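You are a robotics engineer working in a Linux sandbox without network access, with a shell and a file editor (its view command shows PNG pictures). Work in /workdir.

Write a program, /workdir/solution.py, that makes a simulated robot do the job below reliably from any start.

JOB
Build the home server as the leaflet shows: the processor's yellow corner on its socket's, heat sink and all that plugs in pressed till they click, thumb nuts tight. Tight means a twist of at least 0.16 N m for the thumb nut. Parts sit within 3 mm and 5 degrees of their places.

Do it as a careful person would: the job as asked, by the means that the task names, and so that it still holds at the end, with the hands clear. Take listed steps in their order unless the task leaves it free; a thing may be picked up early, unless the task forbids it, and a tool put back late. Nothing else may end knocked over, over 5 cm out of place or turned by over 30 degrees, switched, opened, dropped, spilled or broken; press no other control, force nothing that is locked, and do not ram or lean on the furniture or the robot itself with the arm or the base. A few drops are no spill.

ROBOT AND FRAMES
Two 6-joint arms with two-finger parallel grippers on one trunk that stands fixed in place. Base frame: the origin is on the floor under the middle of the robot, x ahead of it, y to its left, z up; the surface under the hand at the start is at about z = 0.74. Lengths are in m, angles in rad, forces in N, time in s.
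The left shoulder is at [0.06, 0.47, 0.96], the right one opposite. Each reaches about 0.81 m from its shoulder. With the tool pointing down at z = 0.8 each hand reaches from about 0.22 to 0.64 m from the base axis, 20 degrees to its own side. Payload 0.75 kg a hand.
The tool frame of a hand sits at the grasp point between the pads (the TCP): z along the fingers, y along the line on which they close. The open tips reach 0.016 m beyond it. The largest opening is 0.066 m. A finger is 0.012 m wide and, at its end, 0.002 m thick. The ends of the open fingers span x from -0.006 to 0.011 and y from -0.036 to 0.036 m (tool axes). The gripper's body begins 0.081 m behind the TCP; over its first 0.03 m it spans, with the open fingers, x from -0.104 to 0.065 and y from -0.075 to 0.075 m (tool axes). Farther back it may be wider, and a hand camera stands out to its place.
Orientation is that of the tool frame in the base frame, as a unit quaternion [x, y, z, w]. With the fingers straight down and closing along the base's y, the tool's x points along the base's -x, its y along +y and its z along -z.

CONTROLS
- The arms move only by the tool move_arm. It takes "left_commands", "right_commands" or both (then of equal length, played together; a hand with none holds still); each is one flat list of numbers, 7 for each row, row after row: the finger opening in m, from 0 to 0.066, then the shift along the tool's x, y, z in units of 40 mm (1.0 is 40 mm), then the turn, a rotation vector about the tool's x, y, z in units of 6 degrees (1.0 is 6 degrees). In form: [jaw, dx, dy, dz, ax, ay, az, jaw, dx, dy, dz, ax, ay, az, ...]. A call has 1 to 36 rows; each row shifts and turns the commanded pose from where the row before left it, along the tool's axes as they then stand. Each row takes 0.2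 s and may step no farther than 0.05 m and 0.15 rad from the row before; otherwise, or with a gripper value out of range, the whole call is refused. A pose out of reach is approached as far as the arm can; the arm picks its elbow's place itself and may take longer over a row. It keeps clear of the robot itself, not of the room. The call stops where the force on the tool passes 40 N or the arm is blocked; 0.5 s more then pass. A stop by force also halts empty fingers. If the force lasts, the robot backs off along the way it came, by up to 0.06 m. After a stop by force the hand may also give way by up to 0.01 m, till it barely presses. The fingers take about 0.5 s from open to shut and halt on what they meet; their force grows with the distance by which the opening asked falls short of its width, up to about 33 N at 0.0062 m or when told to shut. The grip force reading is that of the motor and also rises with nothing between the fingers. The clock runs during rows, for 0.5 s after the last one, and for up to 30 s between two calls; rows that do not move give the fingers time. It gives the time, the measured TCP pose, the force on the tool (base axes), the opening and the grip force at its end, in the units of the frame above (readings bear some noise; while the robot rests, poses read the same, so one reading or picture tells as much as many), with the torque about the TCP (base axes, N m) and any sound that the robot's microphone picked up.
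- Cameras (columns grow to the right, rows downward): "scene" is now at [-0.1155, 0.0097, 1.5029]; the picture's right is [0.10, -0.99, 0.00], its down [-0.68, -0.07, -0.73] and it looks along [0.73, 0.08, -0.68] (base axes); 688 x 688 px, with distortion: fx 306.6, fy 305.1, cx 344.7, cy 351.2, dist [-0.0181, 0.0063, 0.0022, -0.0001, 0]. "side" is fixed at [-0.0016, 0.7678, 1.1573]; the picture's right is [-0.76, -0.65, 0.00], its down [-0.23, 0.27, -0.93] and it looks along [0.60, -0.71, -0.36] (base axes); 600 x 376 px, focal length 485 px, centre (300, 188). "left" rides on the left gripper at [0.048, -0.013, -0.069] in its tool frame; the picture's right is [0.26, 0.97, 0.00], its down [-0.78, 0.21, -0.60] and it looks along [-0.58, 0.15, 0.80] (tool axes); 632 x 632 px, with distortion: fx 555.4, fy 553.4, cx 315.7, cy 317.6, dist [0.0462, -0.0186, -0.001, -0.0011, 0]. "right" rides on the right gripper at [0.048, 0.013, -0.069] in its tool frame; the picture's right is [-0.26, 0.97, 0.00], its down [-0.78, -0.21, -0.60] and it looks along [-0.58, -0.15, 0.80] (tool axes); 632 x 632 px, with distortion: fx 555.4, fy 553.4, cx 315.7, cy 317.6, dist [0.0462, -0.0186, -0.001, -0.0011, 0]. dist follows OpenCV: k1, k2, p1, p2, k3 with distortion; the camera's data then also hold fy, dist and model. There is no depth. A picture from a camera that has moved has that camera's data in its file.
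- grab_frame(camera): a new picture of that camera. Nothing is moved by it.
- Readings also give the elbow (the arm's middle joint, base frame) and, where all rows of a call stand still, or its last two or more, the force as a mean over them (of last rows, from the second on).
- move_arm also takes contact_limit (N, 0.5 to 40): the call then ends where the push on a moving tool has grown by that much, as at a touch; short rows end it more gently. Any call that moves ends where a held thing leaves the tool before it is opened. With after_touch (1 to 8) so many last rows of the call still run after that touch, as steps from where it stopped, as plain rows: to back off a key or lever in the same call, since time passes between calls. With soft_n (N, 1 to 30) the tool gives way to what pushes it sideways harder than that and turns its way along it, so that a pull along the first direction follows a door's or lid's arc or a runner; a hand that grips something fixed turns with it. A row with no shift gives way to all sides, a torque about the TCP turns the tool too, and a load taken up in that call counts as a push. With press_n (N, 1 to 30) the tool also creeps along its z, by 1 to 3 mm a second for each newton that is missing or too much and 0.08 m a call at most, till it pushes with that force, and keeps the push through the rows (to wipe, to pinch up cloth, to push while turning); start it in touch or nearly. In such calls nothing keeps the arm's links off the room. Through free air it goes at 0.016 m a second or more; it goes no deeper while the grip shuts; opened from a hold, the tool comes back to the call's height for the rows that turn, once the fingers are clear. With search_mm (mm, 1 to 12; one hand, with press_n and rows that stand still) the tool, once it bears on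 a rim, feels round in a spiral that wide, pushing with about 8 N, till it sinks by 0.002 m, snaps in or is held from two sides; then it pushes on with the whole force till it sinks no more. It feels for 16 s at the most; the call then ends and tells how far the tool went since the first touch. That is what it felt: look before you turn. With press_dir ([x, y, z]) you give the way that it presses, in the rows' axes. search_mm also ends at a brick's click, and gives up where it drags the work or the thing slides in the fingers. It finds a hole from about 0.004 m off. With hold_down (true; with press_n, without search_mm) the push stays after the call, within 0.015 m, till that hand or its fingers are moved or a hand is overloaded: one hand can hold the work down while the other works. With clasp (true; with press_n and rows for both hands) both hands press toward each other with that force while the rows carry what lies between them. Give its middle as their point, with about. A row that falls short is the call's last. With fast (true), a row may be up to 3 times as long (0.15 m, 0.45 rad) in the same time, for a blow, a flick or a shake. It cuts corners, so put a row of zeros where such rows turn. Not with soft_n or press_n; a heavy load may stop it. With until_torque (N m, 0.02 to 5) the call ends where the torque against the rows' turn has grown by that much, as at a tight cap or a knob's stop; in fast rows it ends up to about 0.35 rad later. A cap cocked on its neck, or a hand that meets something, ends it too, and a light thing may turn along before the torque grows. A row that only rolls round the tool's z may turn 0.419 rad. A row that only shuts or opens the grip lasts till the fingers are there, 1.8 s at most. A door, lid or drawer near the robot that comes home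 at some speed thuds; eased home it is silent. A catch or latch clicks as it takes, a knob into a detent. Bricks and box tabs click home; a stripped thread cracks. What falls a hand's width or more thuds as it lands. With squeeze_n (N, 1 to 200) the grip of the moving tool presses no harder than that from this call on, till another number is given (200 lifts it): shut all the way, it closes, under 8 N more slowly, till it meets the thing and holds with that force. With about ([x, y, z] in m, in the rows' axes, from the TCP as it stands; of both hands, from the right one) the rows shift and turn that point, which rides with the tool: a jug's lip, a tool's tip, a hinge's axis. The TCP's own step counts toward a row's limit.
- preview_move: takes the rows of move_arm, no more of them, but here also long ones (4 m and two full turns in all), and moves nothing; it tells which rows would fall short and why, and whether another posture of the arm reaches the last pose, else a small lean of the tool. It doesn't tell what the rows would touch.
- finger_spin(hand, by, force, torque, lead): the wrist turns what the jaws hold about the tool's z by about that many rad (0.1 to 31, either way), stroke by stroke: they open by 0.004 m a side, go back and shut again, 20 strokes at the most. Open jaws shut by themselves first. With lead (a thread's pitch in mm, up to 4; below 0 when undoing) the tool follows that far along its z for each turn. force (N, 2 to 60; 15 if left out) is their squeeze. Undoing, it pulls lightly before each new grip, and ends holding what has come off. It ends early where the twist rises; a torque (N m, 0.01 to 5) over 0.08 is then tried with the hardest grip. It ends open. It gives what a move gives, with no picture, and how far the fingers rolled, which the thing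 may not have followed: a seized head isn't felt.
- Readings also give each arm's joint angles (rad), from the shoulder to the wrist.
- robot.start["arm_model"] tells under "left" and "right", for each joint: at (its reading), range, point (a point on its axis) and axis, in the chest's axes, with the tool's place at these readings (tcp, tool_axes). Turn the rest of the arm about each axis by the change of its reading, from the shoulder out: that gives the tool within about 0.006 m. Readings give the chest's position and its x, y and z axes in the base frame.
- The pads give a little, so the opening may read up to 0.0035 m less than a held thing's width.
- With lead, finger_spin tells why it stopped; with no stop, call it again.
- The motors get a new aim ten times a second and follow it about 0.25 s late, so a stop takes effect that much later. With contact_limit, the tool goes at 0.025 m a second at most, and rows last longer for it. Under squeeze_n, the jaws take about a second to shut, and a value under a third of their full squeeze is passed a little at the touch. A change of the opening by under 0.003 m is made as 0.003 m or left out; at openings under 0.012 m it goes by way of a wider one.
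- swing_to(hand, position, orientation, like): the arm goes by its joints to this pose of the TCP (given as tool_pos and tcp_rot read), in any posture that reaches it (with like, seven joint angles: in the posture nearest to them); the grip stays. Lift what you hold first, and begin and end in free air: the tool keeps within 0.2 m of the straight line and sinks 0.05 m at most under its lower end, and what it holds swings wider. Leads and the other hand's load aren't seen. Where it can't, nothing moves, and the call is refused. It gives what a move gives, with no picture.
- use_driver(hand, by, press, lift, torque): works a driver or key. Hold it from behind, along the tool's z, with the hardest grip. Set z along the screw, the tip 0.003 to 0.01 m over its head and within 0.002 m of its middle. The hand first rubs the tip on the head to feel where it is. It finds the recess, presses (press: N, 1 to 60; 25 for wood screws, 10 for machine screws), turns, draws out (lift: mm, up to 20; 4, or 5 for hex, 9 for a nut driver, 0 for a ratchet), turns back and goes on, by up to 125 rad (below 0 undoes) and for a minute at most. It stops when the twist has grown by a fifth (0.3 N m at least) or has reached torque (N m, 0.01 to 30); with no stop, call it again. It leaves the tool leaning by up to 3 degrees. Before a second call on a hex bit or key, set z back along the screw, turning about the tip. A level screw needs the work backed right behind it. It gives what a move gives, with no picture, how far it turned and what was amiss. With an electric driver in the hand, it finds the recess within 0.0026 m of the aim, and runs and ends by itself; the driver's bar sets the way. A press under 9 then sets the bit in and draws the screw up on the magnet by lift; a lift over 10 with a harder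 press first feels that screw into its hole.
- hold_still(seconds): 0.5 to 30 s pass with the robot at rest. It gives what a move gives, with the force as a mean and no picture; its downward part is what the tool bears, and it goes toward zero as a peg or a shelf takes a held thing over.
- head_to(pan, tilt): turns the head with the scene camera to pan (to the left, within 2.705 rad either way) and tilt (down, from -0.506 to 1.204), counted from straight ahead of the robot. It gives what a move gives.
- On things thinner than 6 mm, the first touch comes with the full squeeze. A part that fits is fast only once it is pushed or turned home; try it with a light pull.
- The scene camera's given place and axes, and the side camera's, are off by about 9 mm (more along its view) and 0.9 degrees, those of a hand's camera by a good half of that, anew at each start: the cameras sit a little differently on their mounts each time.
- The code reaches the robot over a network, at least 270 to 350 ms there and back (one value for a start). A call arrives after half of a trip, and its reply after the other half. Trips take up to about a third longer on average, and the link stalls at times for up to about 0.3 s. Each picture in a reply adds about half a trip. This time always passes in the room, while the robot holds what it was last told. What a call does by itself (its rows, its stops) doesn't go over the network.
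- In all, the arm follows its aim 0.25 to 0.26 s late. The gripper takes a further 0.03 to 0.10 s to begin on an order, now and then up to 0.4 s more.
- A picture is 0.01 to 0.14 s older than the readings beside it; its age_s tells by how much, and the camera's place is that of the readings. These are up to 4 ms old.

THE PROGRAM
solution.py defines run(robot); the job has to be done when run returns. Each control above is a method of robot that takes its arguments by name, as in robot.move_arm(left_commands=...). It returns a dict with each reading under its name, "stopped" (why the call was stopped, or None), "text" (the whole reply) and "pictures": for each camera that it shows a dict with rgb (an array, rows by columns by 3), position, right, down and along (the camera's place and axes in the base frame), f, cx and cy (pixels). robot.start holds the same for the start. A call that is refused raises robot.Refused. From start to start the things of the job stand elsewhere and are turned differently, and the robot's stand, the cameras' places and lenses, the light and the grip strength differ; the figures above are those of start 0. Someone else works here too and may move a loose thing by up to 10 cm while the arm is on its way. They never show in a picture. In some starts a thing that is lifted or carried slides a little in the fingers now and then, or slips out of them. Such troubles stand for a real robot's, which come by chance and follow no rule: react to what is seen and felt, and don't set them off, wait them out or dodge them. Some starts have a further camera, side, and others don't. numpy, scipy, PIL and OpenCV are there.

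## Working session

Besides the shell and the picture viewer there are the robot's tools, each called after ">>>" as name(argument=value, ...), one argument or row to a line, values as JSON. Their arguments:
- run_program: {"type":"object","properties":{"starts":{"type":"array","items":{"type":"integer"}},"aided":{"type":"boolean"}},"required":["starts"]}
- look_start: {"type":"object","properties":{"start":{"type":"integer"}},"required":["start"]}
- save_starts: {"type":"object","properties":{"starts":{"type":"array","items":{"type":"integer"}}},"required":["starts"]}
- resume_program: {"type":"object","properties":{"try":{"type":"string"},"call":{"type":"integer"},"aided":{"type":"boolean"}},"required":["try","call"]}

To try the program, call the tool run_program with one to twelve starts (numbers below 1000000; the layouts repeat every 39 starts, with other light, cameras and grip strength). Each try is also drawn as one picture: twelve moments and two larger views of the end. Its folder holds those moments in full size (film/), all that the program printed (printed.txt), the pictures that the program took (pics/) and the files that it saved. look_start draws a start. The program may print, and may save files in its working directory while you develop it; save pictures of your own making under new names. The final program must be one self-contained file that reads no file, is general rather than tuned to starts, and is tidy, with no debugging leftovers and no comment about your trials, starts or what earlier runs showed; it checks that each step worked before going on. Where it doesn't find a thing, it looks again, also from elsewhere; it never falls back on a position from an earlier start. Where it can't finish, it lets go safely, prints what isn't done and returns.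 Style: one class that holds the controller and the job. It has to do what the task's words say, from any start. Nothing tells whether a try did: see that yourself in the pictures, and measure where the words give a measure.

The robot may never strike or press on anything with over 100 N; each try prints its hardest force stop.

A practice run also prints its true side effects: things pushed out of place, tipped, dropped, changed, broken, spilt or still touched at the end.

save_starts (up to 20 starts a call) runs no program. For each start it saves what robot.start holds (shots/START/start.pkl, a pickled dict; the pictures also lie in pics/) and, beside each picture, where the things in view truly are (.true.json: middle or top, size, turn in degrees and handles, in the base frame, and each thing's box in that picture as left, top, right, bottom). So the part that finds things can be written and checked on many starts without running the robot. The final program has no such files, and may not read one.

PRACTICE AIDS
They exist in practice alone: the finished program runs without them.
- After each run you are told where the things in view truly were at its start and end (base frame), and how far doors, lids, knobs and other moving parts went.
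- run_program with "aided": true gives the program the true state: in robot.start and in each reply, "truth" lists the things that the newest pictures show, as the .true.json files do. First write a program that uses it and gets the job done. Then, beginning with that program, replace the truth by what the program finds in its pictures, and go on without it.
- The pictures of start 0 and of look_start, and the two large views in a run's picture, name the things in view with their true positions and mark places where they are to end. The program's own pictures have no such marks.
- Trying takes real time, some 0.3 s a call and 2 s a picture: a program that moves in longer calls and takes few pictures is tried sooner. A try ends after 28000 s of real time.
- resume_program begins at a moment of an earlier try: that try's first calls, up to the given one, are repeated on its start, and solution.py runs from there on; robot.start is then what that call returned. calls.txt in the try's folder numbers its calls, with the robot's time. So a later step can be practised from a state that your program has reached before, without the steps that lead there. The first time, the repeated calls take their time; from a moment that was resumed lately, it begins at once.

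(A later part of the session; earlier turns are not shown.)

```bash
cd /workdir && cat src/60_parts.py
```

```text
    # ------------------------------------------------------------ taking a part

    def merit(self, side, poses, room):
        """How well the tool can pass through these poses; below 0 if it cannot."""
        postures = [self.solve(side, pose) for pose in poses]
        if any(angles is None for angles in postures):
            return -9.0
        ease = min(ease_of(self.chain[side], angles) for angles in postures)
        twisted = max(0.1 * abs(angles[3]) + 0.02 * abs(angles[5]) for angles in postures)
        space = min(room(pose) for pose in poses)
        return min(ease, 0.7) - twisted + min(space, 0.012) / 0.012 if space > 0.002 else space / 0.004 - 1.5

    def choose_grip(self, side, name, place):
        """The best grip for taking a part to place: its merit, the grip, its width, and the place, turned to suit."""
        kind, entry = kind_of(name), PARTS[name]["entry"] * MM
        points = self.obstacles(ignore=(name,))
        if kind == "processor":
            points = points[points[:, 2] > TABLE_Z + 0.027]
        rises = (0.04 * (kind == "tube"), entry / 2, entry + 0.012)
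        start, options = self.where(name), []
        for grip, width, cost in grips_of(name):
            room = self.clearance(side, points, width + 0.009)
            taking = [(self.merit(side, (pose, raised(pose, 0.03), pose @ frame((0, 0, -0.04))), room), turn)
                      for turn in turns_of(name) for pose in [start @ turn @ grip]]
            putting = [(self.merit(side, [raised(place @ turn @ grip, rise) for rise in rises], room), turn)
                       for turn in turns_of(name)]
            (take, first), (put, second) = (max(ways, key=lambda way: way[0]) for ways in (taking, putting))
            options.append((min(take, put) + 0.2 * max(take, put) - cost, min(take, put),
                            first @ grip, width, place @ second @ inv(first)))
        return max(options, key=lambda option: option[0])[1:]

    def reach_for(self, side, name, grip, opening):
        """Takes the open fingers round a thing, after a last look at it from just short of there."""
        kind = kind_of(name)
        standoffs = [self.where(name) @ grip @ frame((0, 0, -back)) for back in (0.06, 0.05, 0.04)]
        self.jaw[side] = opening
        self.travel(side, next((pose for pose in standoffs if self.solve(side, pose) is not None), standoffs[-1]))
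        pic = self.look(side)
        shares = [self.see(pic, self.parent[name] or name, [spread_of((1.5, 1.5, 0, 0, 0, 0.4))], 0.35)]
        if name in PARTS:
            shares.append(self.see(pic, name, [spread_of((s, s, 0, 0, 0, s)) for s in (0.3, 3)]))
        if shares[-1] < PLAINLY.get(kind, 0) and name not in self.sought:
            raise Trouble(f"the {name} is not where it was")
        goal = self.where(name) @ grip
        self.settle(side, goal @ frame((0, 0, -0.032)), within=2 * MM, height=4 * MM)
        fine = kind in (*TRAYS, "processor", "nut")
        self.glide(side, raised(goal, fine * 0.003))
        self.settle(side, goal, within=1.5 * MM, height=0.7 * MM if fine else 2 * MM)
        if norm(apart(goal, self.where(side))[:3]) > 0.006:
            raise Trouble(f"the fingers do not get round the {name}")

    def back_off(self, side, by=0.05):
        """Draws the open fingers straight back."""
        tool = self.where(side)
        path = self.straight(side, tool @ frame((0, 0, -by))) or self.lifted(side, tool, tool[2, 3] + by)
        self.drive({side: path}, step=0.015)

    def play_in_hand(self, name, sigmas):
        to_part = adjoint(inv(self.value[name]))
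        return to_part @ spread_of(sigmas) @ to_part.T

    def fetch(self, side, name, support, place):
        """Takes hold of a part with a grip that also suits the place on a support that it is bound for."""
        merit, grip, width, goal = self.choose_grip(side, name, self.where(support) @ place)
        if merit < -2.2:
            raise Trouble(f"the {side} hand has no good grip on the {name}")
        self.bound[name] = support, inv(self.where(support)) @ goal
        self.reach_for(side, name, grip, width + 0.012)
        self.set_jaw(side, 0)
        if not max(width - 0.004, 0.0015) < self.gap[side] < width + 0.003:
            self.set_jaw(side, width + 0.012)
            raise Trouble(f"the fingers missed the {name}")
        # The pads centre and square the part, but leave it free to slide between them.
        error = untwist(inv(self.where(side)) @ self.where(name) @ grip) * [1, 0, 1, 0, 1, 0]
        self.believe(name, twist(error) @ inv(grip), 0, side)
        self.loosen(name, self.play_in_hand(name, (0.7, 0.3, 0.7, 0.4, 0.6, 0.6)))
        self.nested.discard(name)
        self.held[side] = name
        if not self.entered(name):
            self.lift(side, 0.028, step=0.008)
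            self.check_hold(side)

    def check_hold(self, side):
        name = self.held[side]
        if self.gap[side] < max(min(PARTS[name]["size"][:2]) * MM * (kind_of(name) != "cover") - 0.005, 0.0015):
            raise Trouble(f"the {name} has slipped out of the fingers")

    # ------------------------------------------------------------ putting it in its place

    def goal_of(self, name):
        support, place = self.bound[name]
        return self.where(support) @ place

    def tool_for(self, name, rise):
        """The tool's pose that has the held part this high over its goal."""
        return raised(self.goal_of(name), rise) @ inv(self.value[name])

    def rise_of(self, name):
        return self.where(name)[2, 3] - self.goal_of(name)[2, 3]

    def entered(self, name):
        """Whether a part has got into its guides or onto its post."""
        off = carry(inv(self.where("chassis") @ spot(PARTS[name]["seat"])), self.where(name)[:3, 3])
        return norm(off[:2]) < 0.004 and off[2] < max(PARTS[name]["entry"] * MM - 0.002, 0.002)

    def watch(self, side, name, turn=0):
        """Takes the idle hand to where its camera sees, from the side, how a part goes in."""
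        kind, inward = kind_of(name), -1 if side == "left" else 1
        if kind in REACH:
            distance, heading, tilt = {"tube": (0.3, 50, 25), "cover": (0.36, 60, 20), "nut": (0.32, 90, 40)}[kind]
            target = carry(self.where("chassis"), np.array([*PARTS[name]["seat"][:2], 125]) * MM)
        else:
            distance, heading, tilt = 0.42, 90, 30
            target = self.where("chassis")[:3, 3] + 0.06 * UP
        if not self.vantage(side, target, distance, inward * (heading + turn) * DEG, tilt * DEG):
            raise Trouble(f"the {side} hand finds no place to watch from")

    def hover(self, name):
        """The tool's pose from which a held part is lined up; a nut must not hide its post."""
        return self.tool_for(name, PARTS[name]["entry"] * MM + (0.03 if kind_of(name) == "nut" else 0.014))

    def carry_over(self, side, name):
        """Brings a held part to just over its seat, with the other hand watching."""
        if kind_of(name) in REACH:
            self.travel(side, self.hover(name))
            self.watch(other(side), name, 75 * (kind_of(name) == "tube"))
        else:
            over = self.lifted(side, self.hover(name), self.tool_for(name, 0.145)[2, 3])[-1]
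            self.travel(side, forward(self.chain[side], over + self.value[f"{side} joints"]))
        self.check_hold(side)
        if not self.locate(self.look(other(side)), "chassis", 0.3):
            raise Trouble("the chassis is not where it was")
        if norm(apart(self.hover(name), self.where(side))[:3]) > 0.02:
            self.travel(side, self.hover(name))

    def sight(self, side, name):
        """Finds out by eye how a held part lies in the fingers, and where its seat is."""
        kind = kind_of(name)
        eye = other(side) if kind in ("card", "tube", "cover") else side
        self.check_hold(side)
        slides = [self.play_in_hand(name, (s, 0.05, s, 0.05, s, 0.05)) for s in (0.2, 3)]
        for camera in (eye,) if kind == "tube" else dict.fromkeys((side, eye)):
            pic = self.look(camera)
            self.see(pic, "chassis", least=0.33)
            if camera == eye and not self.see(pic, name, slides, enough=1):
                self.see(pic, name, [self.play_in_hand(name, (7, 0.1, 7, 0.1, 8, 0.1))], 0.5)

    def line_up(self, side, name):
        """Puts a held part just over its seat; a tube's end is looked at from two sides."""
        for turn, rise, within in ((75, 0.006, 1.5 * MM), (0, 0.003, 0.7 * MM)):
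            if kind_of(name) == "tube":
                self.watch(other(side), name, turn)
            self.sight(side, name)
            self.settle(side, self.tool_for(name, PARTS[name]["entry"] * MM + rise), self.value[name][:3, 3],
                        within, 2 * MM)

    def push(self, side, name, force, wiggle=0.0, by=0.002):
        """Pushes a held part down its way, with a circling side force of wiggle (N) to free it."""
        forces = [np.array([wiggle * np.cos(a), wiggle * np.sin(a), -force]) for a in np.arange(9) * np.pi / 2]
        self.bear(side, self.tool_for(name, self.rise_of(name) - by), self.value[name][:3, 3],
                  (forces if wiggle else []) + [-force * UP], guided=kind_of(name) not in ("tube", "nut"))

    def enter(self, side, name):
        """Lines a held part up and feels it into its guides or onto its post."""
        kind, entry = kind_of(name), PARTS[name]["entry"] * MM
        inside = max(entry - 0.003, 0.002) + 0.0015 * (kind == "nut")
        for _ in range(4):
            self.line_up(side, name)
            self.bear(side, self.tool_for(name, entry - 0.004), self.value[name][:3, 3], [0 * UP], step=0.004)
            # A tube would swivel in the fingers if it were rubbed about on its post.
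            for wiggle in (0,) if kind == "tube" else (0, 2):
                if self.rise_of(name) > inside:
                    self.push(side, name, 4, wiggle)
            if kind == "tube" and self.rise_of(name) <= inside:
                self.glide(side, self.tool_for(name, entry - 0.015), step=0.008, free=False)
                self.sight(side, name)
            if self.rise_of(name) <= inside and (kind != "tube" or self.entered(name)):
                return
            self.relax(side)
            self.lift(side, apart(self.hover(name), self.where(side))[2], step=0.008)
            self.loosen(name, self.play_in_hand(name, (1, 0.3, 1, 0.5, 1.5, 0.5)))
        raise Trouble(f"the {name} does not go in")

    def press_home(self, side, name):
        """Pushes a held part straight down, ever harder till it clicks, and then once more."""
        for _ in range(4):
            if self.rise_of(name) > 0.009:
                self.push(side, name, 3, by=min(self.rise_of(name) - 0.004, 0.015))
        for force, wiggle in ((10, 0), (18, 0), (25, 0), (25, 3), (31, 0)):
            self.push(side, name, force, wiggle)
            if self.has_clicked():
                self.push(side, name, min(force + 5, 31))
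                return

    def has_clicked(self):
        """Whether a click has been heard, and no pop of a catch letting go since."""
        return self.heard.rfind("snap") > self.heard.rfind("pop")

    def run_down(self, side, name):
        """Leads a held tube down its post as far as there is room for the hand."""
        hand, points = bounds(hand_blocks(side, self.gap[side] + 0.009)), self.in_way_of(side)
        rise = 0.05
        while rise > 0.006 and self.solve(side, self.tool_for(name, rise - 0.005)) is not None and room_around(
                hand, self.tool_for(name, rise - 0.005), points) > 0.005:
            rise -= 0.005
        self.glide(side, self.tool_for(name, rise), step=0.01, free=False)

    def let_go(self, side, name):
        """Opens the fingers round a part that has got to its goal."""
        self.relax(side, 3 * self.has_clicked())
        self.set_jaw(side, self.gap[side] + 0.009)
        support, place = self.bound[name]
        rise = 0 if kind_of(name) == "tube" else max(0.0, self.rise_of(name))
        self.held[side] = None
        self.believe(name, raised(place, rise), spread_of((1, 1, 2, 1, 1, 1)), support)

    def set_down(self, side, name):
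        """Stands a held part on the flat place that it is bound for."""
        self.travel(side, self.tool_for(name, 0.018))
        self.check_hold(side)
        pic = self.look(side)
        self.see(pic, self.bound[name][0], least=0.33)
        self.see(pic, name, [self.play_in_hand(name, (s, 0.05, s, 0.05, s, 0.05)) for s in (0.2, 3)])
        self.settle(side, self.tool_for(name, 0.006), self.value[name][:3, 3], 2 * MM, 2.5 * MM)
        self.push(side, name, 2, by=self.rise_of(name))
        self.let_go(side, name)
        self.believe(name, self.bound[name][1], spread_of((2, 2, 0.5, 0.3, 0.3, 2)), self.bound[name][0])
        self.lift(side, 0.035)

    def sits(self, camera, name):
        """Looks whether a part is in its seat."""
        pic = self.look(camera)
        self.see(pic, "chassis", least=0.33)
        seen = self.see(pic, name, (0.0, spread_of((2, 2, 3, 3, 3, 3))), 0.33)
        off = untwist(inv(self.goal_of(name)) @ self.where(name))
        return seen > 0 and norm(off[:3]) < 0.0027 and norm(off[3:5]) < 4.5 * DEG
```

```bash
cd /workdir && cat src/70_job.py; cat devtail.py; cat pr.sh
```

```text
    # ------------------------------------------------------------ the thumb nuts

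    def roll(self, side, opening, angle, step=0.41, **options):
        """Sets the fingers, then rolls the tool about its own axis to an angle, counted clockwise from mid-range."""
        way = np.sign(self.chain[side]["axis"][5] @ self.chain[side]["tool"][:3, 2])
        self.jaw[side] = opening
        by = angle - way * self.aim[side][5]
        count = int(abs(by) / step) + 1
        rows = [opening, 0, 0, 0, 0, 0, 0] + [opening, 0, 0, 0, 0, 0, by / count / (6 * DEG)] * count
        reply = self.call("move_arm", **{f"{side}_commands": rows}, **options)
        self.aim[side] = np.r_[self.aim[side][:5], way * angle]
        if reply["stopped"]:
            self.aim[side] = self.angles[side] + self.sag[side]
        self.asked[side] = np.r_[self.asked[side][:5], self.angles[side][5]]
        return reply

    def centre_on(self, side, name, aside=0.0012):
        """Puts the open fingers evenly round a nut on its post, which then lies aside of the tool's axis."""
        axes = rot("z", yaw_of(self.where(side) @ frame(axes=DOWN))) @ DOWN
        goal = frame(self.goal_of(name)[:3, 3] + 0.0193 * UP, axes) @ frame((-aside, 0, 0))
        self.settle(side, goal, within=1.3 * MM, lean=3 * DEG)

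    def twist_of(self, side, name, angle):
        """The torque that a nut bears: what a short turn takes with it in the fingers, less what it takes without."""
        self.set_jaw(side, NUT_OPENING)
        self.see(self.look(other(side)), "chassis", [spread_of((1.5, 1.5, 0, 0, 0, 0.5))], 0.33)
        self.centre_on(side, name)
        self.roll(side, NUT_OPENING, angle - 0.2)
        self.centre_on(side, name, PINCH[0])
        idle = self.roll(side, NUT_OPENING, angle, 0.08)[f"{side}_moment"][2]
        torque = self.roll(side, 0, angle + 0.34, 0.08)[f"{side}_moment"][2] - idle
        if self.gap[side] < 0.018:
            raise Trouble(f"the {name} is not on its post")
        return torque

    def tighten(self, side, name):
        """Gives a nut that has stopped a few short, hard turns; tells whether it is tight."""
        most = 0.0
        for angle in (-0.34, -0.17, 0.0):
            most = max(most, self.twist_of(side, name, angle))
            if not TIGHT / 2 < most < 1.4 * TIGHT:
                break
        return most >= TIGHT

    def screw_down(self, side, name):
        """Turns a nut down its post, stroke by stroke, till it is tight; as it seats, the fingers may roll off it."""
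        brisk = min(4, self.rise_of(name) / MM - 1.5)
        for stroke in range(13):
            self.roll(side, NUT_OPENING, -2.8)
            self.centre_on(side, name)
            stopped = self.roll(side, 0, 2.8, 0.41 if stroke < brisk else 0.17, until_torque=0.15)["stopped"]
            if (stopped or self.gap[side] < 0.0215) and self.tighten(side, name):
                self.set_jaw(side, NUT_OPENING)
                self.believe(name, self.bound[name][1], spread_of((0.4, 0.4, 2, 0.5, 0.5, 1)), "chassis")
                return
        raise Trouble(f"the {name} does not get tight")

    def pass_over(self, name):
        """Lays a nut on the front of the cover, where the right hand can take it."""
        if not self.held["left"]:
            self.park("right")
            across = np.clip(self.where("chassis")[1, 3] / MM, -55, 55)
            self.fetch("left", name, "chassis", spot((across, -68, 130)))
        self.set_down("left", name)

    # ------------------------------------------------------------ the job

    def fit(self, name):
        """Takes a part from wherever it is to its seat and makes it fast."""
        side, kind = hand_for(name), kind_of(name)
        if kind == "nut" and side == "right" and self.parent[name] not in ("chassis", side):
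            self.pass_over(name)
        if kind in REACH:
            self.park(other(side))
        else:
            self.watch(other(side), name)
        if not self.held[side]:
            self.fetch(side, name, "chassis", spot(PARTS[name]["seat"]))
        self.heard = ""
        if not self.entered(name):
            self.carry_over(side, name)
            self.enter(side, name)
        elif kind in REACH:
            self.watch(other(side), name)
        if kind == "tube":
            self.run_down(side, name)
        elif kind == "cover":
            self.push(side, name, 3, by=self.rise_of(name))
            self.push(side, name, 6)
        elif kind == "nut":
            self.push(side, name, 3, 1.5)
        elif kind in PLUGS:
            self.press_home(side, name)
        self.let_go(side, name)
        if kind == "nut":
            self.screw_down(side, name)
        self.lift(side, 0.035)
        seated = self.sits(other(side), name)
        if kind in PLUGS and not self.has_clicked() and ("pop" in self.heard or name not in self.clicked):
            self.clicked.update({name} if "snap" in self.heard else ())
            raise Trouble(f"the {name} has not clicked")
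        if not (seated or self.has_clicked() or self.sits(side, name)):
            raise Trouble(f"the {name} does not sit in its place")
        self.believe(name, spot(PARTS[name]["seat"]), spread_of((0.4, 0.4, 0.2, 0.2, 0.2, 0.4)), "chassis")
        self.fitted.add(name)
        self.nested.update({name} - {"clear cover"})

    def withdraw(self, side):
        """Takes a hand up and away from whatever it touches; a part that it has lost is expected back in its tray."""
        self.relax(side)
        name = self.held[side]
        if name:
            try:
                self.check_hold(side)
            except Trouble:
                self.held[side] = None
                self.believe(name, spot(PARTS[name]["home"]), spread_of((2, 2, 0.5, 1, 1, 2)), PARTS[name]["on"])
        if self.held[side] and self.entered(name):
            self.let_go(side, name)
        if not self.held[side] and self.jaw[side] == 0:
            self.set_jaw(side, self.gap[side] + 0.012)
        if self.where(side)[2, 3] < TABLE_Z + 0.22:
            if self.held[side]:
                self.lift(side, 0.05)
            else:
                self.back_off(side)

    def regroup(self, name):
        """Gets the hands free after a mishap and finds the chassis and a part anew."""
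        for side in SIDES:
            self.withdraw(side)
        for side in SIDES:
            self.park(side)
        self.locate(self.look("scene"), "chassis", 0.3)
        self.find("right" if self.held["left"] else "left", "chassis")
        self.sought = {"chassis"}
        if name and name not in self.held.values():
            side = hand_for(name) if self.parent[name] == "chassis" else SIDES[TRAYS.index(self.parent[name])]
            self.park(other(side))
            self.find(side, name)
            self.sought.add(name)

    def persist(self, step, name=None):
        """Does a step of the job; after a mishap it looks again and takes the step up from there."""
        self.sought = set()
        for attempt in range(5):
            try:
                if attempt:
                    self.regroup(name)
                return step()
            except Trouble as trouble:
                print(f"Trouble: {trouble}")
        raise Trouble(f"the {name} could not be fitted" if name else "the trays could not be put back")

    def install(self, names):
        if not any(self.held.values()):
            self.stage(names)
        self.fit(names[0])

    def give_up(self):
        """Lays down whatever the hands hold and takes them clear."""
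        for side in SIDES:
            try:
                self.withdraw(side)
                name = self.held[side]
                if name:
                    self.bound[name] = PARTS[name]["on"], spot(PARTS[name]["home"])
                    self.set_down(side, name)
                self.park(side)
            except (Trouble, self.robot.Refused) as trouble:
                print(f"The {side} hand could not be cleared: {trouble}")

    def build(self):
        names = [name for name in PARTS if name not in self.fitted]
        try:
            self.survey()
            while names:
                self.persist(lambda: self.install(names), names[0])
                names.pop(0)
            self.persist(self.tidy_up)
            for side in SIDES:
                self.park(side)
            print("The server is built.")
        except (Trouble, self.robot.Refused) as trouble:
            self.give_up()
            print(f"Stopped: {trouble}. Not done: {', '.join(names) or 'tidying up'}.")


def run(robot):
    ServerBuilder(robot).build()
import pickle, time, sys, traceback
sys.path.insert(0,'/workdir')
np.set_printoptions(suppress=True,precision=1,linewidth=200)
def mm(v): return np.array2string(np.asarray(v)/UNITS[:len(v)],precision=1,floatmode='fixed').replace('\n','')
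LOG=open('dev.txt','w',buffering=1)
_print=print
def print(*a,**k):
    _print(*a,file=LOG)
    if k.get('loud',True): _print(*a)
class Spy:
    def __init__(s,r): s.r=r; s.start=r.start; s.Refused=r.Refused; s.n=0; s.truth=r.start.get('truth'); s.log=[]; s.t=0
    def __getattr__(s,k):
        f=getattr(s.r,k)
        def g(**a):
            s.n+=1; r=f(**a)
            if r.get('truth'): s.truth=r['truth']
            if 't' in r: s.t=r['t']
            s.last={x:y for x,y in r.items() if x not in('pictures','truth')}
            s.log.append((k,a,s.last))
            if r.get('stopped'): print('   !call',s.n,k,r['stopped'][:130],loud='torque' not in r['stopped'])
            if r.get('heard'): print('   !heard',s.n,str(r['heard'])[:100],loud='snap' not in str(r['heard']))
            return r
        return g
class Dev(ServerBuilder):
    keep=True
    def __init__(s,robot):
        s.np=0; s.t0=time.time(); s.pic=None
        if 'RESUME' in globals():
            s.robot=Spy(robot); st,n,s.robot.start=pickle.load(open(RESUME,'rb')); s.__dict__.update(st); s.robot.n=n; s.cache={}; s.note(robot.start); s.__dict__.setdefault('clicked',set())
        else: super().__init__(Spy(robot))
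    def mark(s,tag=''):
        pickle.dump((s.state(),s.robot.n,{k:v for k,v in s.robot.start.items() if k!='pictures'}),open('c%03d.pkl'%s.robot.n,'wb')); s.say('MARK',tag)
    def say(s,*a,loud=False): print('[%d t%.0f r%.0f]'%(s.robot.n,s.robot.t,time.time()-s.t0),*a,loud=loud)
    def state(s): return {k:v for k,v in s.__dict__.items() if k not in('robot','cache','pic','t0','stand_')}
    def look(s,camera):
        pic=super().look(camera); s.np+=1; pic['n']=s.np
        pic['show']=(255*(pic['rgb']/255.)**0.65).astype(np.uint8)
        if s.keep:
            st=s.state(); st['cov']=st['cov'].astype(np.float32); st.pop('stand')
            pickle.dump(({**{k:v for k,v in pic.items() if k not in('show','rgb','hidden')},'jpg':cv2.imencode('.jpg',pic['rgb'],[1,97])[1],'hid':cv2.imencode('.png',pic['hidden'])[1] if 'hidden' in pic else None},st,s.robot.truth),open('p%03d.pkl'%s.np,'wb'))
        cv2.imwrite('o%03d.jpg'%s.np,pic['show'][:,:,::-1],[1,80])
        return pic
    def match(s,pic,name,extra=0.0):
        f=super().match(pic,name,extra)
        s.say(' pic',pic['n'],pic['camera'][:5],name,'share %.2f count %d'%(f['share'],f['count']),'move',mm(f['move']))
        return f
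    def accept(s,f):
        super().accept(f); pic=s.pic
        if 'edges' in f:
            for (u,v),h in zip(pixels(pic,carry(f['pose'],f['edges']['points'])),f['hit']): cv2.circle(pic['show'],(int(u*16),int(v*16)),12,(0,255,255) if h>0.4 else (255,0,0),-1,cv2.LINE_AA,4)
            cv2.imwrite('o%03d.jpg'%pic['n'],pic['show'][:,:,::-1],[1,80])
    def see(s,pic,*a,**k): s.pic=pic; return super().see(pic,*a,**k)
    def hunt(s,pic,name,*a,**k):
        s.pic=pic; old=s.where(name) if name in s.value else None; r=super().hunt(pic,name,*a,**k)
        s.say('HUNT',pic['n'],name,r,mm(apart(s.where(name),old)) if r and old is not None else '',loud=bool(r and old is not None and norm(apart(s.where(name),old)[:2])>0.012)); return r
    def settle(s,side,goal,*a,**k):
        n=s.robot.n; e=apart(goal,s.where(side)); r=super().settle(side,goal,*a,**k)
        s.say(' settle',s.robot.n-n,mm(e),'->',mm(apart(goal,s.where(side))))
        return r
    def bear(s,side,pose,point,force,**k):
        r=super().bear(side,pose,point,force,**k); force=force[0]
        s.say(' bear',np.asarray(force),'F',np.array(r.get(side+'_mean force')),s.rel(s.held[side]) if s.held[side] else mm(apart(s.where(side),pose)),'gap %.1f'%(s.gap[side]*1e3))
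        return r
    def route(s,*a):
        r=super().route(*a)
        if r[0]>0.2: s.say(' TRAVEL risk %.2f'%r[0])
        return r
    def strain(s,side,point,force):
        if point is PINCH: s.say('  haul',side,'pull',force[:2],'F',s.force[side],'gap %.1f'%(s.gap[side]*1e3),'at',mm(carry(s.where(side),PINCH)))
        return super().strain(side,point,force)
    def choose_holds(s,sides,name,path,o):
        c,g=super().choose_holds(sides,name,path,o); s.say('HOLD',name,c,'of',len(path),*['%s %s tilt %.0f'%(x,mm(T[:3,3]),np.arccos(-T[2,2])/DEG) for x,T in g.items()],'goal',mm(path[-1][:2,3]),'%.1f'%(yaw_of(path[-1])/DEG)); return c,g
    def choose_grip(s,side,name,place):
        r=super().choose_grip(side,name,place); s.say('GRIP',side,name,'merit %.2f'%r[0],mm(r[1][:3,3]),'tilt %.0f'%(np.arccos(-r[1][2,2])/DEG)); return r
    def shove(s,name,*goal):
        s.mark('shove '+name); super().shove(name,*goal); s.pos(name)
    def install(s,names):
        s.mark('install '+names[0]); super().install(names); s.tr(names[0])
    def tidy_up(s): s.mark('tidy'); super().tidy_up()
    def regroup(s,name): s.say('REGROUP',name,loud=True); s.mark('regroup'); super().regroup(name)
    def survey(s):
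        if not s.home: super().survey()
        s.say('edge %.3f'%s.table_edge); s.pos('chassis','parts tray','cover tray','clear cover'); s.calib()
    def sits(s,camera,name):
        r=super().sits(camera,name); s.say('SITS',name,r,s.rel(name)); return r
    def screw_down(s,side,name): s.mark('screw '+name); super().screw_down(side,name)
    def roll(s,side,opening,angle,*a,**k):
        r=super().roll(side,opening,angle,*a,**k)
        s.say(' roll jaw %.0f to %.2f q6 %.3f Mz %.2f gap %.1f'%(opening*1e3,angle,s.angles[side][5],r[side+'_moment'][2],s.gap[side]*1e3),'stop' if r['stopped'] else ''); return r
    def twist_of(s,side,name,a):
        r=super().twist_of(side,name,a); s.say('TWIST %.2f'%r,name); return r
    def pos(s,*names):
        for n in names: T=s.where(n); s.say('POS',n,mm(T[:3,3]),'yaw %.1f tilt %.1f'%(yaw_of(T)/DEG,np.arccos(min(T[2,2],1))/DEG))
    def calib(s):
        for side in SIDES:
            sd=np.sqrt(np.diag(s.cov)); s.say(side,'joints',s.value[side+' joints']/DEG,'sd',np.round(sd[s.index[side+' joints']]/DEG,2).tolist(),'eye',mm(s.value[side+' camera'][:3,3]))
    def rel(s,name): return mm(untwist(inv(s.goal_of(name))@s.where(name)))
    def tr(s,name):
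        T=s.robot.truth or []; ch=[t for t in T if t['name']=='server chassis']
        for t in T:
            if t['name'] in name and ch: s.say('   truth',t['name'],t['yaw'],t['tilt'],'in chassis',mm(carry(inv(lying(*ch[0]['centre'][:2],ch[0]['yaw']*DEG)),t['centre'])))
    def end(s): pickle.dump(s.robot.log,open('log.pkl','wb')); s.say('end',loud=True)
def run(robot):
    d=Dev(robot)
    try: experiment(d)
    except Exception: print(traceback.format_exc())
    d.end()
#!/bin/bash
# pr.sh RUN START [from-pattern] [exclude-pattern]
d=/workdir/runs/$(printf %03d $1)_start$2; f=$d/dev.txt; [ -f $f ] || f=$d/printed.txt
sed -n "/${3:-.}/,\$p" $f | grep -Ev "${4:-zzzz}" | sed 's/ sd \[[^]]*\]//; s/  */ /g; s/\[ /[/g; s/ t[0-9]* r[0-9]*\]/]/; s/ share//; s/ count / /' | cut -c1-150
```

```bash
cd /workdir && cat src/30_models.py
```

```text
# ---------------------------------------------------------------- the things' shapes (mm; X right, Y away, Z up)

TABLE, WOOD, HOLDER = (135, 150, 155), (190, 165, 115), (170, 145, 100)
BLACK, GREY, GOLD, GLASS = (42, 44, 46), (75, 75, 80), (190, 150, 50), (140, 135, 108)
COPPER, SHINY = (195, 120, 60), (np.nan,) * 3
SIGNS = (-1, 1)
POSTS = {"far left": (-102, 82), "near left": (-102, -82), "far right": (102, 82), "near right": (102, -82)}
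SOCKET = (-52, -40)


def block(x, y, z, colour, trust=1.0, is_round=False):
    return {"low": np.array([min(x), min(y), min(z)], float), "high": np.array([max(x), max(y), max(z)], float),
            "colour": colour, "trust": trust, "round": is_round, "shade": 0.62}


def slab(x, y, half_x, half_y, z, colour, trust=1.0):
    return block((x - half_x, x + half_x), (y - half_y, y + half_y), z, colour, trust)


def rod(x, y, radius, z, colour, trust=1.0):
    return block((x - radius, x + radius), (y - radius, y + radius), z, colour, trust, True)


def moved(blocks, by):
    return [{**b, "low": b["low"] + by, "high": b["high"] + by} for b in blocks]


def guides(x, y, half_x, half_y, depth, wall, z, colour, trust=1.0):
    """The two U-shaped guides that take a card's ends."""
    blocks = []
    for end in SIGNS:
        outer = y + end * half_y
        blocks.append(block((x - half_x, x + half_x), (outer, outer - end * wall), z, colour, trust))
        blocks += [block((x + s * half_x, x + s * (half_x - wall)), (outer, outer - end * depth), z, colour, trust)
                   for s in SIGNS]
    return blocks


def card(thick, long, tall, tongue, colour, tray, slot, mouth):
    half = long / 2
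    blocks = [slab(0, 0, thick / 2, half, (5.8, tall), colour), block((-0.9, 0.9), tongue, (0, 5.8), GOLD, 0.4),
              block((-thick / 2 - 0.1, thick / 2 + 0.1), (-half - 0.1, 8.5 - half), (tall - 8.5, tall + 0.1), GREY)]
    return {"kind": "card", "blocks": blocks, "size": (thick, long, tall), "on": "parts tray",
            "home": (*tray, 5), "seat": (*slot, 16.5), "mouth": mouth, "entry": mouth - 21.5}


def tube(post, across):
    return {"kind": "tube", "size": (14, 14, 118), "on": "cover tray", "home": (across, 108, 4),
            "blocks": [rod(0, 0, 7.1, (0, 118), (60, 60, 62)), rod(0, 0, 3.4, (117, 118.05), (10, 10, 10))],
            "seat": (*POSTS[post], 8), "entry": 132}


def nut(post, tray):
    return {"kind": "nut", "size": (24, 24, 14), "on": "parts tray", "home": (*tray, 4),
            "blocks": [{**rod(0, 0, 12.25, (4.2, 14), (205, 160, 35)), "shade": np.nan},
                       rod(0, 0, 8, (0, 4.2), GOLD, 0), rod(0, 0, 3.3, (13, 14.05), (60, 38, 10))],
            "seat": (*POSTS[post], 130), "entry": 10}


PARTS = {
    "processor": {
        "kind": "processor", "size": (36, 36, 4), "on": "parts tray", "home": (85, 5, 16), "seat": (*SOCKET, 21),
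        "entry": 3, "blocks": [slab(0, 0, 18, 18, (0, 4), (150, 155, 160))]},
    "heat sink": {
        "kind": "heat sink", "size": (50, 50, 30), "on": "parts tray", "home": (-70, -95, 4), "seat": (*SOCKET, 26),
        "entry": 11,
        "blocks": [slab(0, 0, 25, 25, (0, 5), (60, 36, 18)), slab(0, 0, 38, 7, (0, 4), COPPER, 2),
                   *(rod(s * 32, 0, 2.8, (3, 4.05), (70, 70, 45), 2) for s in SIGNS),
                   *({**slab(3.5 * k, 0, 0.5, 25, (5, 30), COPPER, 1 if abs(k) == 7 else 0.15), "shade": 0.3}
                     for k in range(-7, 8))]},
    "first memory module": card(5, 68, 35, (-29, 29), (110, 70, 150), (-95, 5), (8, -40), 32),
    "second memory module": card(5, 68, 35, (-29, 29), (110, 70, 150), (-55, 5), (35, -40), 32),
    "controller card": card(5, 62, 65, (-26, -4), (205, 208, 200), (25, 5), (72, 41), 36),
    "network card": card(5, 62, 60, (-26, -4), (55, 140, 140), (-15, 5), (64, -40), 36),
    "boot stick": {
        "kind": "stick", "size": (8, 18, 41), "on": "parts tray", "home": (85, 100, 4.5), "seat": (-76, 41, 16.5),
        "entry": 7.5,
        "blocks": [slab(0, 0, 3.9, 8.9, (8, 41), (215, 120, 55)), slab(0, 0, 1.5, 4.3, (0, 8), SHINY, 0.4)]},
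    "grey drive": card(7, 70, 105, (-29, 4), (165, 168, 172), (-55, 100), (39, 41), 52),
    "blue drive": card(7, 70, 105, (-29, 4), (70, 100, 185), (25, 100), (11, 41), 52),
    "yellow drive": card(7, 70, 105, (-29, 4), (215, 185, 55), (-95, 100), (-17, 41), 52),
    "red drive": card(7, 70, 105, (-29, 4), (190, 70, 70), (-15, 100), (-45, 41), 52),
    **{f"{post} spacer tube": tube(post, across) for post, across in zip(POSTS, (-90, 30, -30, 90))},
    "clear cover": {
        "kind": "cover", "size": (230, 190, 26), "on": "cover tray", "home": (0, -40, 18), "seat": (0, 0, 126),
        "entry": 14,
        "blocks": [slab(0, 0, 115, 95, (3.7, 4), GLASS), slab(0, 0, 34, 6.4, (4, 26), SHINY),
                   *(rod(x, y, 3.9, (3, 4.05), SHINY) for x, y in POSTS.values())]},
    **{f"{post} thumb nut": nut(post, tray) for post, tray in (("far right", (85, -115)), ("near right", (85, -60)),
                                                               ("near left", (25, -115)), ("far left", (25, -60)))},
}
TRAYS = ("parts tray", "cover tray")
CARDS = [part for part in PARTS.values() if part["kind"] == "card"]


def chassis_blocks():
    x, y = SOCKET
    blocks = [slab(0, 0, 115, 95, (0, 8), GREY), slab(0, 0, 93, 83, (14, 16.1), (60, 135, 90)),
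              slab(x, y, 21.5, 21.5, (16, 21), GREY), slab(-76, 41, 4.6, 7.6, (16, 24.2), SHINY, 0.5)]
    blocks += [rod(*post, 2.9, (8, 140), SHINY, 0.6) for post in POSTS.values()]
    blocks += [rod(x + s * 32, y, 2, (16, 37), SHINY, 0.5) for s in SIGNS]
    for s, t in itertools.product(SIGNS, SIGNS):
        blocks += [block((x + s * 21.5, x + s * a), (y + t * 21.5, y + t * b), (21, 24), GREY)
                   for a, b in ((19.4, 11), (11, 19.4))]
    for part in CARDS:
        (thick, long, _), (x, y, _) = part["size"], part["seat"]
        blocks += guides(x, y, thick / 2 + 3.3, long / 2 + 3.35, 7, 2, (16, part["mouth"]), BLACK)
        blocks.append(slab(x, y, thick / 2 + 0.3, long / 2 + 1, (16, 22), BLACK))
    return blocks


def tray_blocks():
    return [slab(0, 0, 128, 148, (0, 4), WOOD, 0),
            *(slab(s * 128.25, 0, 1.75, 144, (0, 12), WOOD, 0.5) for s in SIGNS),
            *(slab(0, s * 148.25, 124, 1.75, (0, 12), WOOD, 0.5) for s in SIGNS)]


def holder_blocks():
    blocks = [slab(85, 5, 14, 14, (4, 16), HOLDER, 0.2), slab(85, 100, 7, 11, (4, 12), HOLDER, 0.2)]
    for part in CARDS:
        (thick, long, _), (x, y, _) = part["size"], part["home"]
        blocks += guides(x, y, thick / 2 + 5, long / 2 + 5, 10, 4.6, (4, 23.7), HOLDER, 0.5)
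    return blocks


SHAPES = {"chassis": chassis_blocks(), "parts tray": tray_blocks() + holder_blocks(),
          "cover tray": tray_blocks() + [slab(0, -40 + s * 50, 100, 5, (4, 18), WOOD, 0.3) for s in SIGNS],
          **{name: part["blocks"] for name, part in PARTS.items()}}

STAND = [block((100, 190), (-400, 400), (780, 835), GREY)]

# A finger's sections, from the tip back: z, x from, x to, and how far its two faces lie outside the opening.
FINGER = np.array([(16, -0.2, 7.8, 0, 1.8), (-36, -26, 18.5, 4, 24), (-42, -28, 24, 4.5, 25),
                   (-47, -29, 27, 5, 25), (-52, -29, 28, 5.5, 25), (-57, -25, 24, 6, 25)])


def hand_blocks(side, gap):
    """The gripper, its two cameras and the wrist in the tool's frame, with the fingers gap (m) apart."""
    blocks = [block((-29, 23), (-75, 75), (-75, -96), GREY, 0), block((-35, 33), (-75, 75), (-96, -101), GREY, 0),
              slab(44, -16 if side == "left" else 16, 23, 17, (-70, -95), GREY, 0),
              block((-108, -30), (-22, 22), (-96, -136), GREY, 0), slab(-3, 0, 33, 30, (-101, -230), GREY, 0)]
    for front, back in itertools.pairwise((16, 11, 5, -3, -12, -24, -40, -75)):
        low, high, _, thick = (np.interp(-max(back, -52), -FINGER[:, 0], column) for column in FINGER[:, 1:].T)
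        blocks += [block((low, high), (s * gap / MM / 2, s * (gap / MM / 2 + thick)), (front, back), GREY, 0)
                   for s in SIGNS]
    return blocks


def bounds(blocks):
    return np.array([b["low"] for b in blocks]) * MM, np.array([b["high"] for b in blocks]) * MM


def skin(blocks, spacing=6.0):
    """Points on the blocks' sides and tops."""
    points = []
    for b in blocks:
        counts = np.maximum(np.ceil((b["high"] - b["low"]) / spacing).astype(int), 1) + 1
        share = np.stack(np.meshgrid(*(np.linspace(0, 1, n) for n in counts)), -1).reshape(-1, 3)
        share = share[(share[:, :2] % 1 == 0).any(1) | (share[:, 2] == 1)]
        if b["round"]:
            away = share[:, :2] - 0.5
            share[:, :2] = 0.5 + away * np.minimum(1, 0.5 / np.maximum(np.linalg.norm(away, axis=1), 1e-6))[:, None]
        points.append(b["low"] + share * (b["high"] - b["low"]))
    points = np.concatenate(points)
    return points[np.unique(np.round(points / 2), axis=0, return_index=True)[1]] * MM


def room_around(boxes, pose, points, far=0.03):
    """How far (up to far) the points are from the boxes and the boxes' corners from the table; negative inside."""
    low, high = boxes
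    lowest = pose[2, 3] + np.minimum(low * pose[2, :3], high * pose[2, :3]).sum(1).min()
    near = carry(inv(pose), points[points[:, 2] > lowest - far]).astype(np.float32)
    near = near[((near > low.min(0) - far) & (near < high.max(0) + far)).all(1)][:, None]
    if not len(near):
        return min(far, lowest - TABLE_Z)
    outside = np.maximum(low.astype(np.float32) - near, near - high.astype(np.float32))
    distance = np.sqrt((np.maximum(outside, 0) ** 2).sum(2)) + np.minimum(outside.max(2), 0)
    return min(far, lowest - TABLE_Z, float(distance.min()))


def grip_at(point, heading, tilt):
    """The tool's pose with the middle of its tips' ends at point (mm), leaning by tilt towards heading (degrees)."""
    axes = rot("z", heading * DEG) @ rot("y", -tilt * DEG) @ DOWN
    return frame((np.array(point, float) - axes @ (3, 0, 16)) * MM, axes)


def grips_of(name):
    """The ways to hold a part: the tool's pose in its frame, the width between the pads, and a cost."""
    kind, (across, long, tall) = PARTS[name]["kind"], PARTS[name]["size"]
    grips = []
    if kind == "card":
        depth = 17 if tall < 40 else 22
        for heading, tilt, along in itertools.product((90, -90), range(0, 41, 8), (-12, -6, 0, 6, 12)):
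            ahead = along + np.sign(heading) * depth / 2 * np.tan(tilt * DEG)
            grips.append((grip_at((0, ahead, tall - depth), heading, tilt), across, tilt / 60 + abs(along) / 50))
    elif kind == "tube":
        for tilt in range(0, 61, 6):
            ahead = 9 * np.sin(tilt * DEG) + 4 * (tilt > 0)
            grips.append((grip_at((ahead, 0, tall - 25 + tilt / 8), 0, tilt), across, tilt / 120))
    elif kind == "cover":
        grips = [(grip_at((8 * np.tan(tilt * DEG), 0, 8), 0, tilt), 12.8, tilt / 60) for tilt in range(0, 37, 6)]
    elif kind == "nut":
        grips = [(frame((0, 0, 0.019), DOWN), across, 0)]
    else:
        low = {"processor": 0.0, "heat sink": 12, "stick": 24}[kind]
        for heading, tilt in itertools.product((0, 90, 180, 270), range(0, 25, 6)):
            width = across if heading % 180 else long
            grips.append((grip_at((0, 0, low + 4 * np.sin(tilt * DEG)), heading, tilt), width, tilt / 60))
    return [(pose, width * MM, cost) for pose, width, cost in grips]


def handles_of(name):
    """The ways to hold the chassis by a post, or a tray by its outer rim, so as to slide it; each with a cost."""
    if name != "chassis":
        across = 128.25 * (-1 if name == "parts tray" else 1)
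        return [(grip_at((across, along, 6 + 4 * np.sin(tilt * DEG)), heading, tilt), abs(along - 10) / 70 + tilt / 90)
                for along, heading, tilt in itertools.product(range(-80, 101, 10), (90, -90), (0, 15, 30))]
    grips = []
    for (x, y), heading, tilt in itertools.product(POSTS.values(), range(0, 360, 20), (0, 25, 40, 55)):
        ahead = rot("z", heading * DEG)[:, 0] * (9 * np.sin(tilt * DEG) + 2 * (tilt > 0))
        grips.append((grip_at(ahead + (x, y, 58 - tilt / 4), heading, tilt), abs(tilt - 25) / 100))
    return grips


def inner_rim(tray, sign):
    """How far (y) a tray reaches towards the middle from the left (sign 1) or the right (sign -1)."""
    return sign * (sign * carry(tray, [(s * 0.13, t * 0.15, 0) for s in SIGNS for t in SIGNS])[:, 1]).min()


def kind_of(name):
    return PARTS[name]["kind"] if name in PARTS else name


def hand_for(name):
    """The hand that fits a part: the one beside its tray or, for a nut, beside its post."""
    on_right = PARTS[name]["seat"][0] > 0 if kind_of(name) == "nut" else PARTS[name]["on"] == "cover tray"
    return SIDES[on_right]


def turns_of(name):
    """The turns about its upright axis that leave a part the same."""
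    count = {"tube": 24, "nut": 12, "cover": 2}.get(kind_of(name), 1)
    return [frame(axes=rot("z", 2 * np.pi * k / count)) for k in range(count)]
```

```bash
cd /workdir && ./pr.sh 32 6 "MARK install processor" | grep -v "haul\|pic .* processor 0.[0-3]" | sed -n '/GRIP/,/REGROUP/p' | head -40; cat src/10_geom.py src/20_arm.py
```

```text
[152] GRIP left processor merit -1.18 [3.0 0.0 16.0] tilt 0
[154] pic 24 left parts tray 0.54 63 move [-0.2 1.8 -0.7 0.0 0.2 -0.9]
[154] pic 24 left processor 0.60 67 move [0.0 0.0 0.1 0.0 0.0 0.4]
[154] pic 24 left processor 0.63 70 move [0.0 -0.0 0.1 0.4 0.2 0.7]
[155] settle 1 [2.1 -4.2 -23.0 -0.3 -0.9 -1.0] -> [-1.3 -0.3 -0.8 -0.3 -0.4 0.1]
[160] settle 4 [-1.8 0.2 -6.2 0.1 0.1 0.2] -> [0.1 -0.3 1.4 -0.0 0.1 0.2]
 !call 163 move_arm stopped in row 23 (left hand): the held thing left the tool; the commanded pose is now the measured one
 !heard 163 thud, thud, thud
Trouble: the left hand was stopped on its way
[163] REGROUP processor
"""Builds the home server: finds the parts by matching edge models to the pictures, and fits them one by one."""
import itertools

import cv2
import numpy as np
from scipy.spatial.transform import Rotation

MM = 0.001
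DEG = np.pi / 180
UNITS = np.array([MM] * 3 + [DEG] * 3)
UP = np.array([0.0, 0.0, 1.0])
DOWN = np.diag([-1.0, 1.0, -1.0])
TABLE_Z = 0.74
SIDES = ("left", "right")


# ---------------------------------------------------------------- poses

def spin(vector):
    return cv2.Rodrigues(np.asarray(vector, float))[0]


def rot(axis, angle):
    return spin(np.eye(3)["xyz".index(axis)] * angle)


def rotvec(matrix):
    return Rotation.from_matrix(matrix).as_rotvec()


def frame(place=(0, 0, 0), axes=None):
    pose = np.eye(4)
    pose[:3, 3] = place
    if axes is not None:
        pose[:3, :3] = axes
    return pose


def twist(six):
    return frame(six[:3], spin(six[3:]))


def untwist(pose):
    return np.r_[pose[:3, 3], rotvec(pose[:3, :3])]


def inv(pose):
    return frame(-pose[:3, :3].T @ pose[:3, 3], pose[:3, :3].T)


def adjoint(pose):
    """Takes a small twist from the frame that pose describes to the frame that pose is given in."""
    axes = pose[:3, :3]
    return np.block([[axes, np.cross(pose[:3, 3], axes.T).T], [np.zeros((3, 3)), axes]])


def carry(pose, points):
    return np.asarray(points, float) @ pose[:3, :3].T + pose[:3, 3]


def shifted(pose, by):
    return frame(pose[:3, 3] + by, pose[:3, :3])


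def raised(pose, by):
    return shifted(pose, UP * by)


def apart(goal, pose):
    """The shift and turn (base axes) that lead from pose to goal."""
    return np.r_[goal[:3, 3] - pose[:3, 3], rotvec(goal[:3, :3] @ pose[:3, :3].T)]


def between(start, end, share):
    step = apart(end, start) * share
    return frame(start[:3, 3] + step[:3], spin(step[3:]) @ start[:3, :3])


def yaw_of(pose):
    return np.arctan2(pose[1, 0], pose[0, 0])


def lying(x, y, yaw, z=TABLE_Z):
    return frame((x, y, z), rot("z", yaw))


def spot(place):
    """An unturned pose from a place in mm."""
    return frame(np.array(place) * MM)


def wrap(angle, period=2 * np.pi):
    return (angle + period / 2) % period - period / 2


def norm(vector):
    return float(np.linalg.norm(vector))


def other(side):
    return SIDES[1 - SIDES.index(side)]


def spread_of(sigmas):
    """The covariance of a twist from its six standard errors in mm and degrees."""
    return np.diag((np.array(sigmas, float) * UNITS) ** 2)


# ---------------------------------------------------------------- the arms' geometry

JOINTS = [0, 1, 3, 4, 5, 6]
STRAIGHTEST_ELBOW = 0.48
FLATTEST_WRIST = 0.3


def links_of(chain, angles):
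    """The pose of the link after each joint, counted from where it is at the angles "at"."""
    link, links = np.eye(4), []
    for point, axis, angle in zip(chain["point"], chain["axis"], angles - chain["at"]):
        turn = spin(axis * angle)
        link = link @ frame(point - turn @ point, turn)
        links.append(link)
    return links


def chain_of(model, chest):
    """An arm's six axes and its tool in the base frame, with the wrist's three joints at zero."""
    axes = np.array(model["axis"])[JOINTS]
    chain = {"at": np.array(model["at"])[JOINTS], "point": np.array(model["point"])[JOINTS] + chest,
             "axis": axes / np.linalg.norm(axes, axis=1)[:, None]}
    tool = frame(np.array(model["tcp"]) + chest, Rotation.from_matrix(np.array(model["tool_axes"]).T).as_matrix())
    at = np.r_[chain["at"][:3], 0, 0, 0]
    links = links_of(chain, at)
    limits = np.array(model["range"])[JOINTS] + [0.07, -0.07]
    limits[2, 0], limits[3], limits[4, 0] = STRAIGHTEST_ELBOW, (-2.0, 2.0), FLATTEST_WRIST
    return {"at": at, "limits": limits, "tool": links[-1] @ tool,
            "point": np.array([carry(link, point) for link, point in zip(links, chain["point"])]),
            "axis": np.array([link[:3, :3] @ axis for link, axis in zip(links, chain["axis"])])}


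def forward(chain, angles):
    return links_of(chain, angles)[-1] @ chain["tool"]


def jacobian(chain, angles):
    """The tool's shift and turn (base axes) with each joint."""
    links = np.array(links_of(chain, angles))
    axes = np.einsum("jab,jb->ja", links[:, :3, :3], chain["axis"])
    points = np.einsum("jab,jb->ja", links[:, :3, :3], chain["point"]) + links[:, :3, 3]
    return np.r_[np.cross(axes, (links[-1] @ chain["tool"])[:3, 3] - points).T, axes.T]


def inverse(chain, goal):
    """The joint angles (elbow up, wrist bent down) that put the tool at goal, or None if it is out of reach."""
    shoulder, elbow, wrist = chain["point"][[1, 2, 4]]
    ahead = np.cross(chain["axis"][1], UP)
    upper, lower = (complex(link @ ahead, link[2]) for link in (elbow - shoulder, wrist - elbow))
    aim = carry(goal @ inv(chain["tool"]), wrist) - shoulder
    span = complex(np.hypot(aim[0], aim[1]), aim[2])
    bend = (abs(upper) ** 2 + abs(span) ** 2 - abs(lower) ** 2) / (2 * abs(upper) * abs(span))
    if abs(bend) >= 1:
        return None
    new_upper = span / abs(span) * abs(upper) * np.exp(1j * np.arccos(bend))
    swing = wrap(np.arctan2(aim[1], aim[0]) - np.arctan2(ahead[1], ahead[0]))
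    lean, dip = np.angle(upper / new_upper), np.angle(lower / (span - new_upper))
    roll, pitch = chain["axis"][3], chain["axis"][4]
    basis = np.c_[roll, pitch, np.cross(roll, pitch)]
    forearm = rot("z", swing) @ spin(chain["axis"][1] * dip)
    rest = basis.T @ forearm.T @ goal[:3, :3] @ chain["tool"][:3, :3].T @ basis
    angles = chain["at"] + [swing * chain["axis"][0, 2], lean, dip - lean, np.arctan2(rest[1, 0], -rest[2, 0]),
                            np.arccos(np.clip(rest[0, 0], -1, 1)), np.arctan2(rest[0, 1], rest[0, 2])]
    inside = (angles > chain["limits"][:, 0]).all() and (angles < chain["limits"][:, 1]).all()
    return angles if inside else None


def ease_of(chain, angles):
    """From 0 for a posture at a joint's limit to 1 for one that is well inside them all."""
    room = np.minimum(angles - chain["limits"][:, 0], chain["limits"][:, 1] - angles)
    return float(np.clip(room / [0.2, 0.2, 0.45, 0.8, 0.35, 0.2], 0, 1).min())
```

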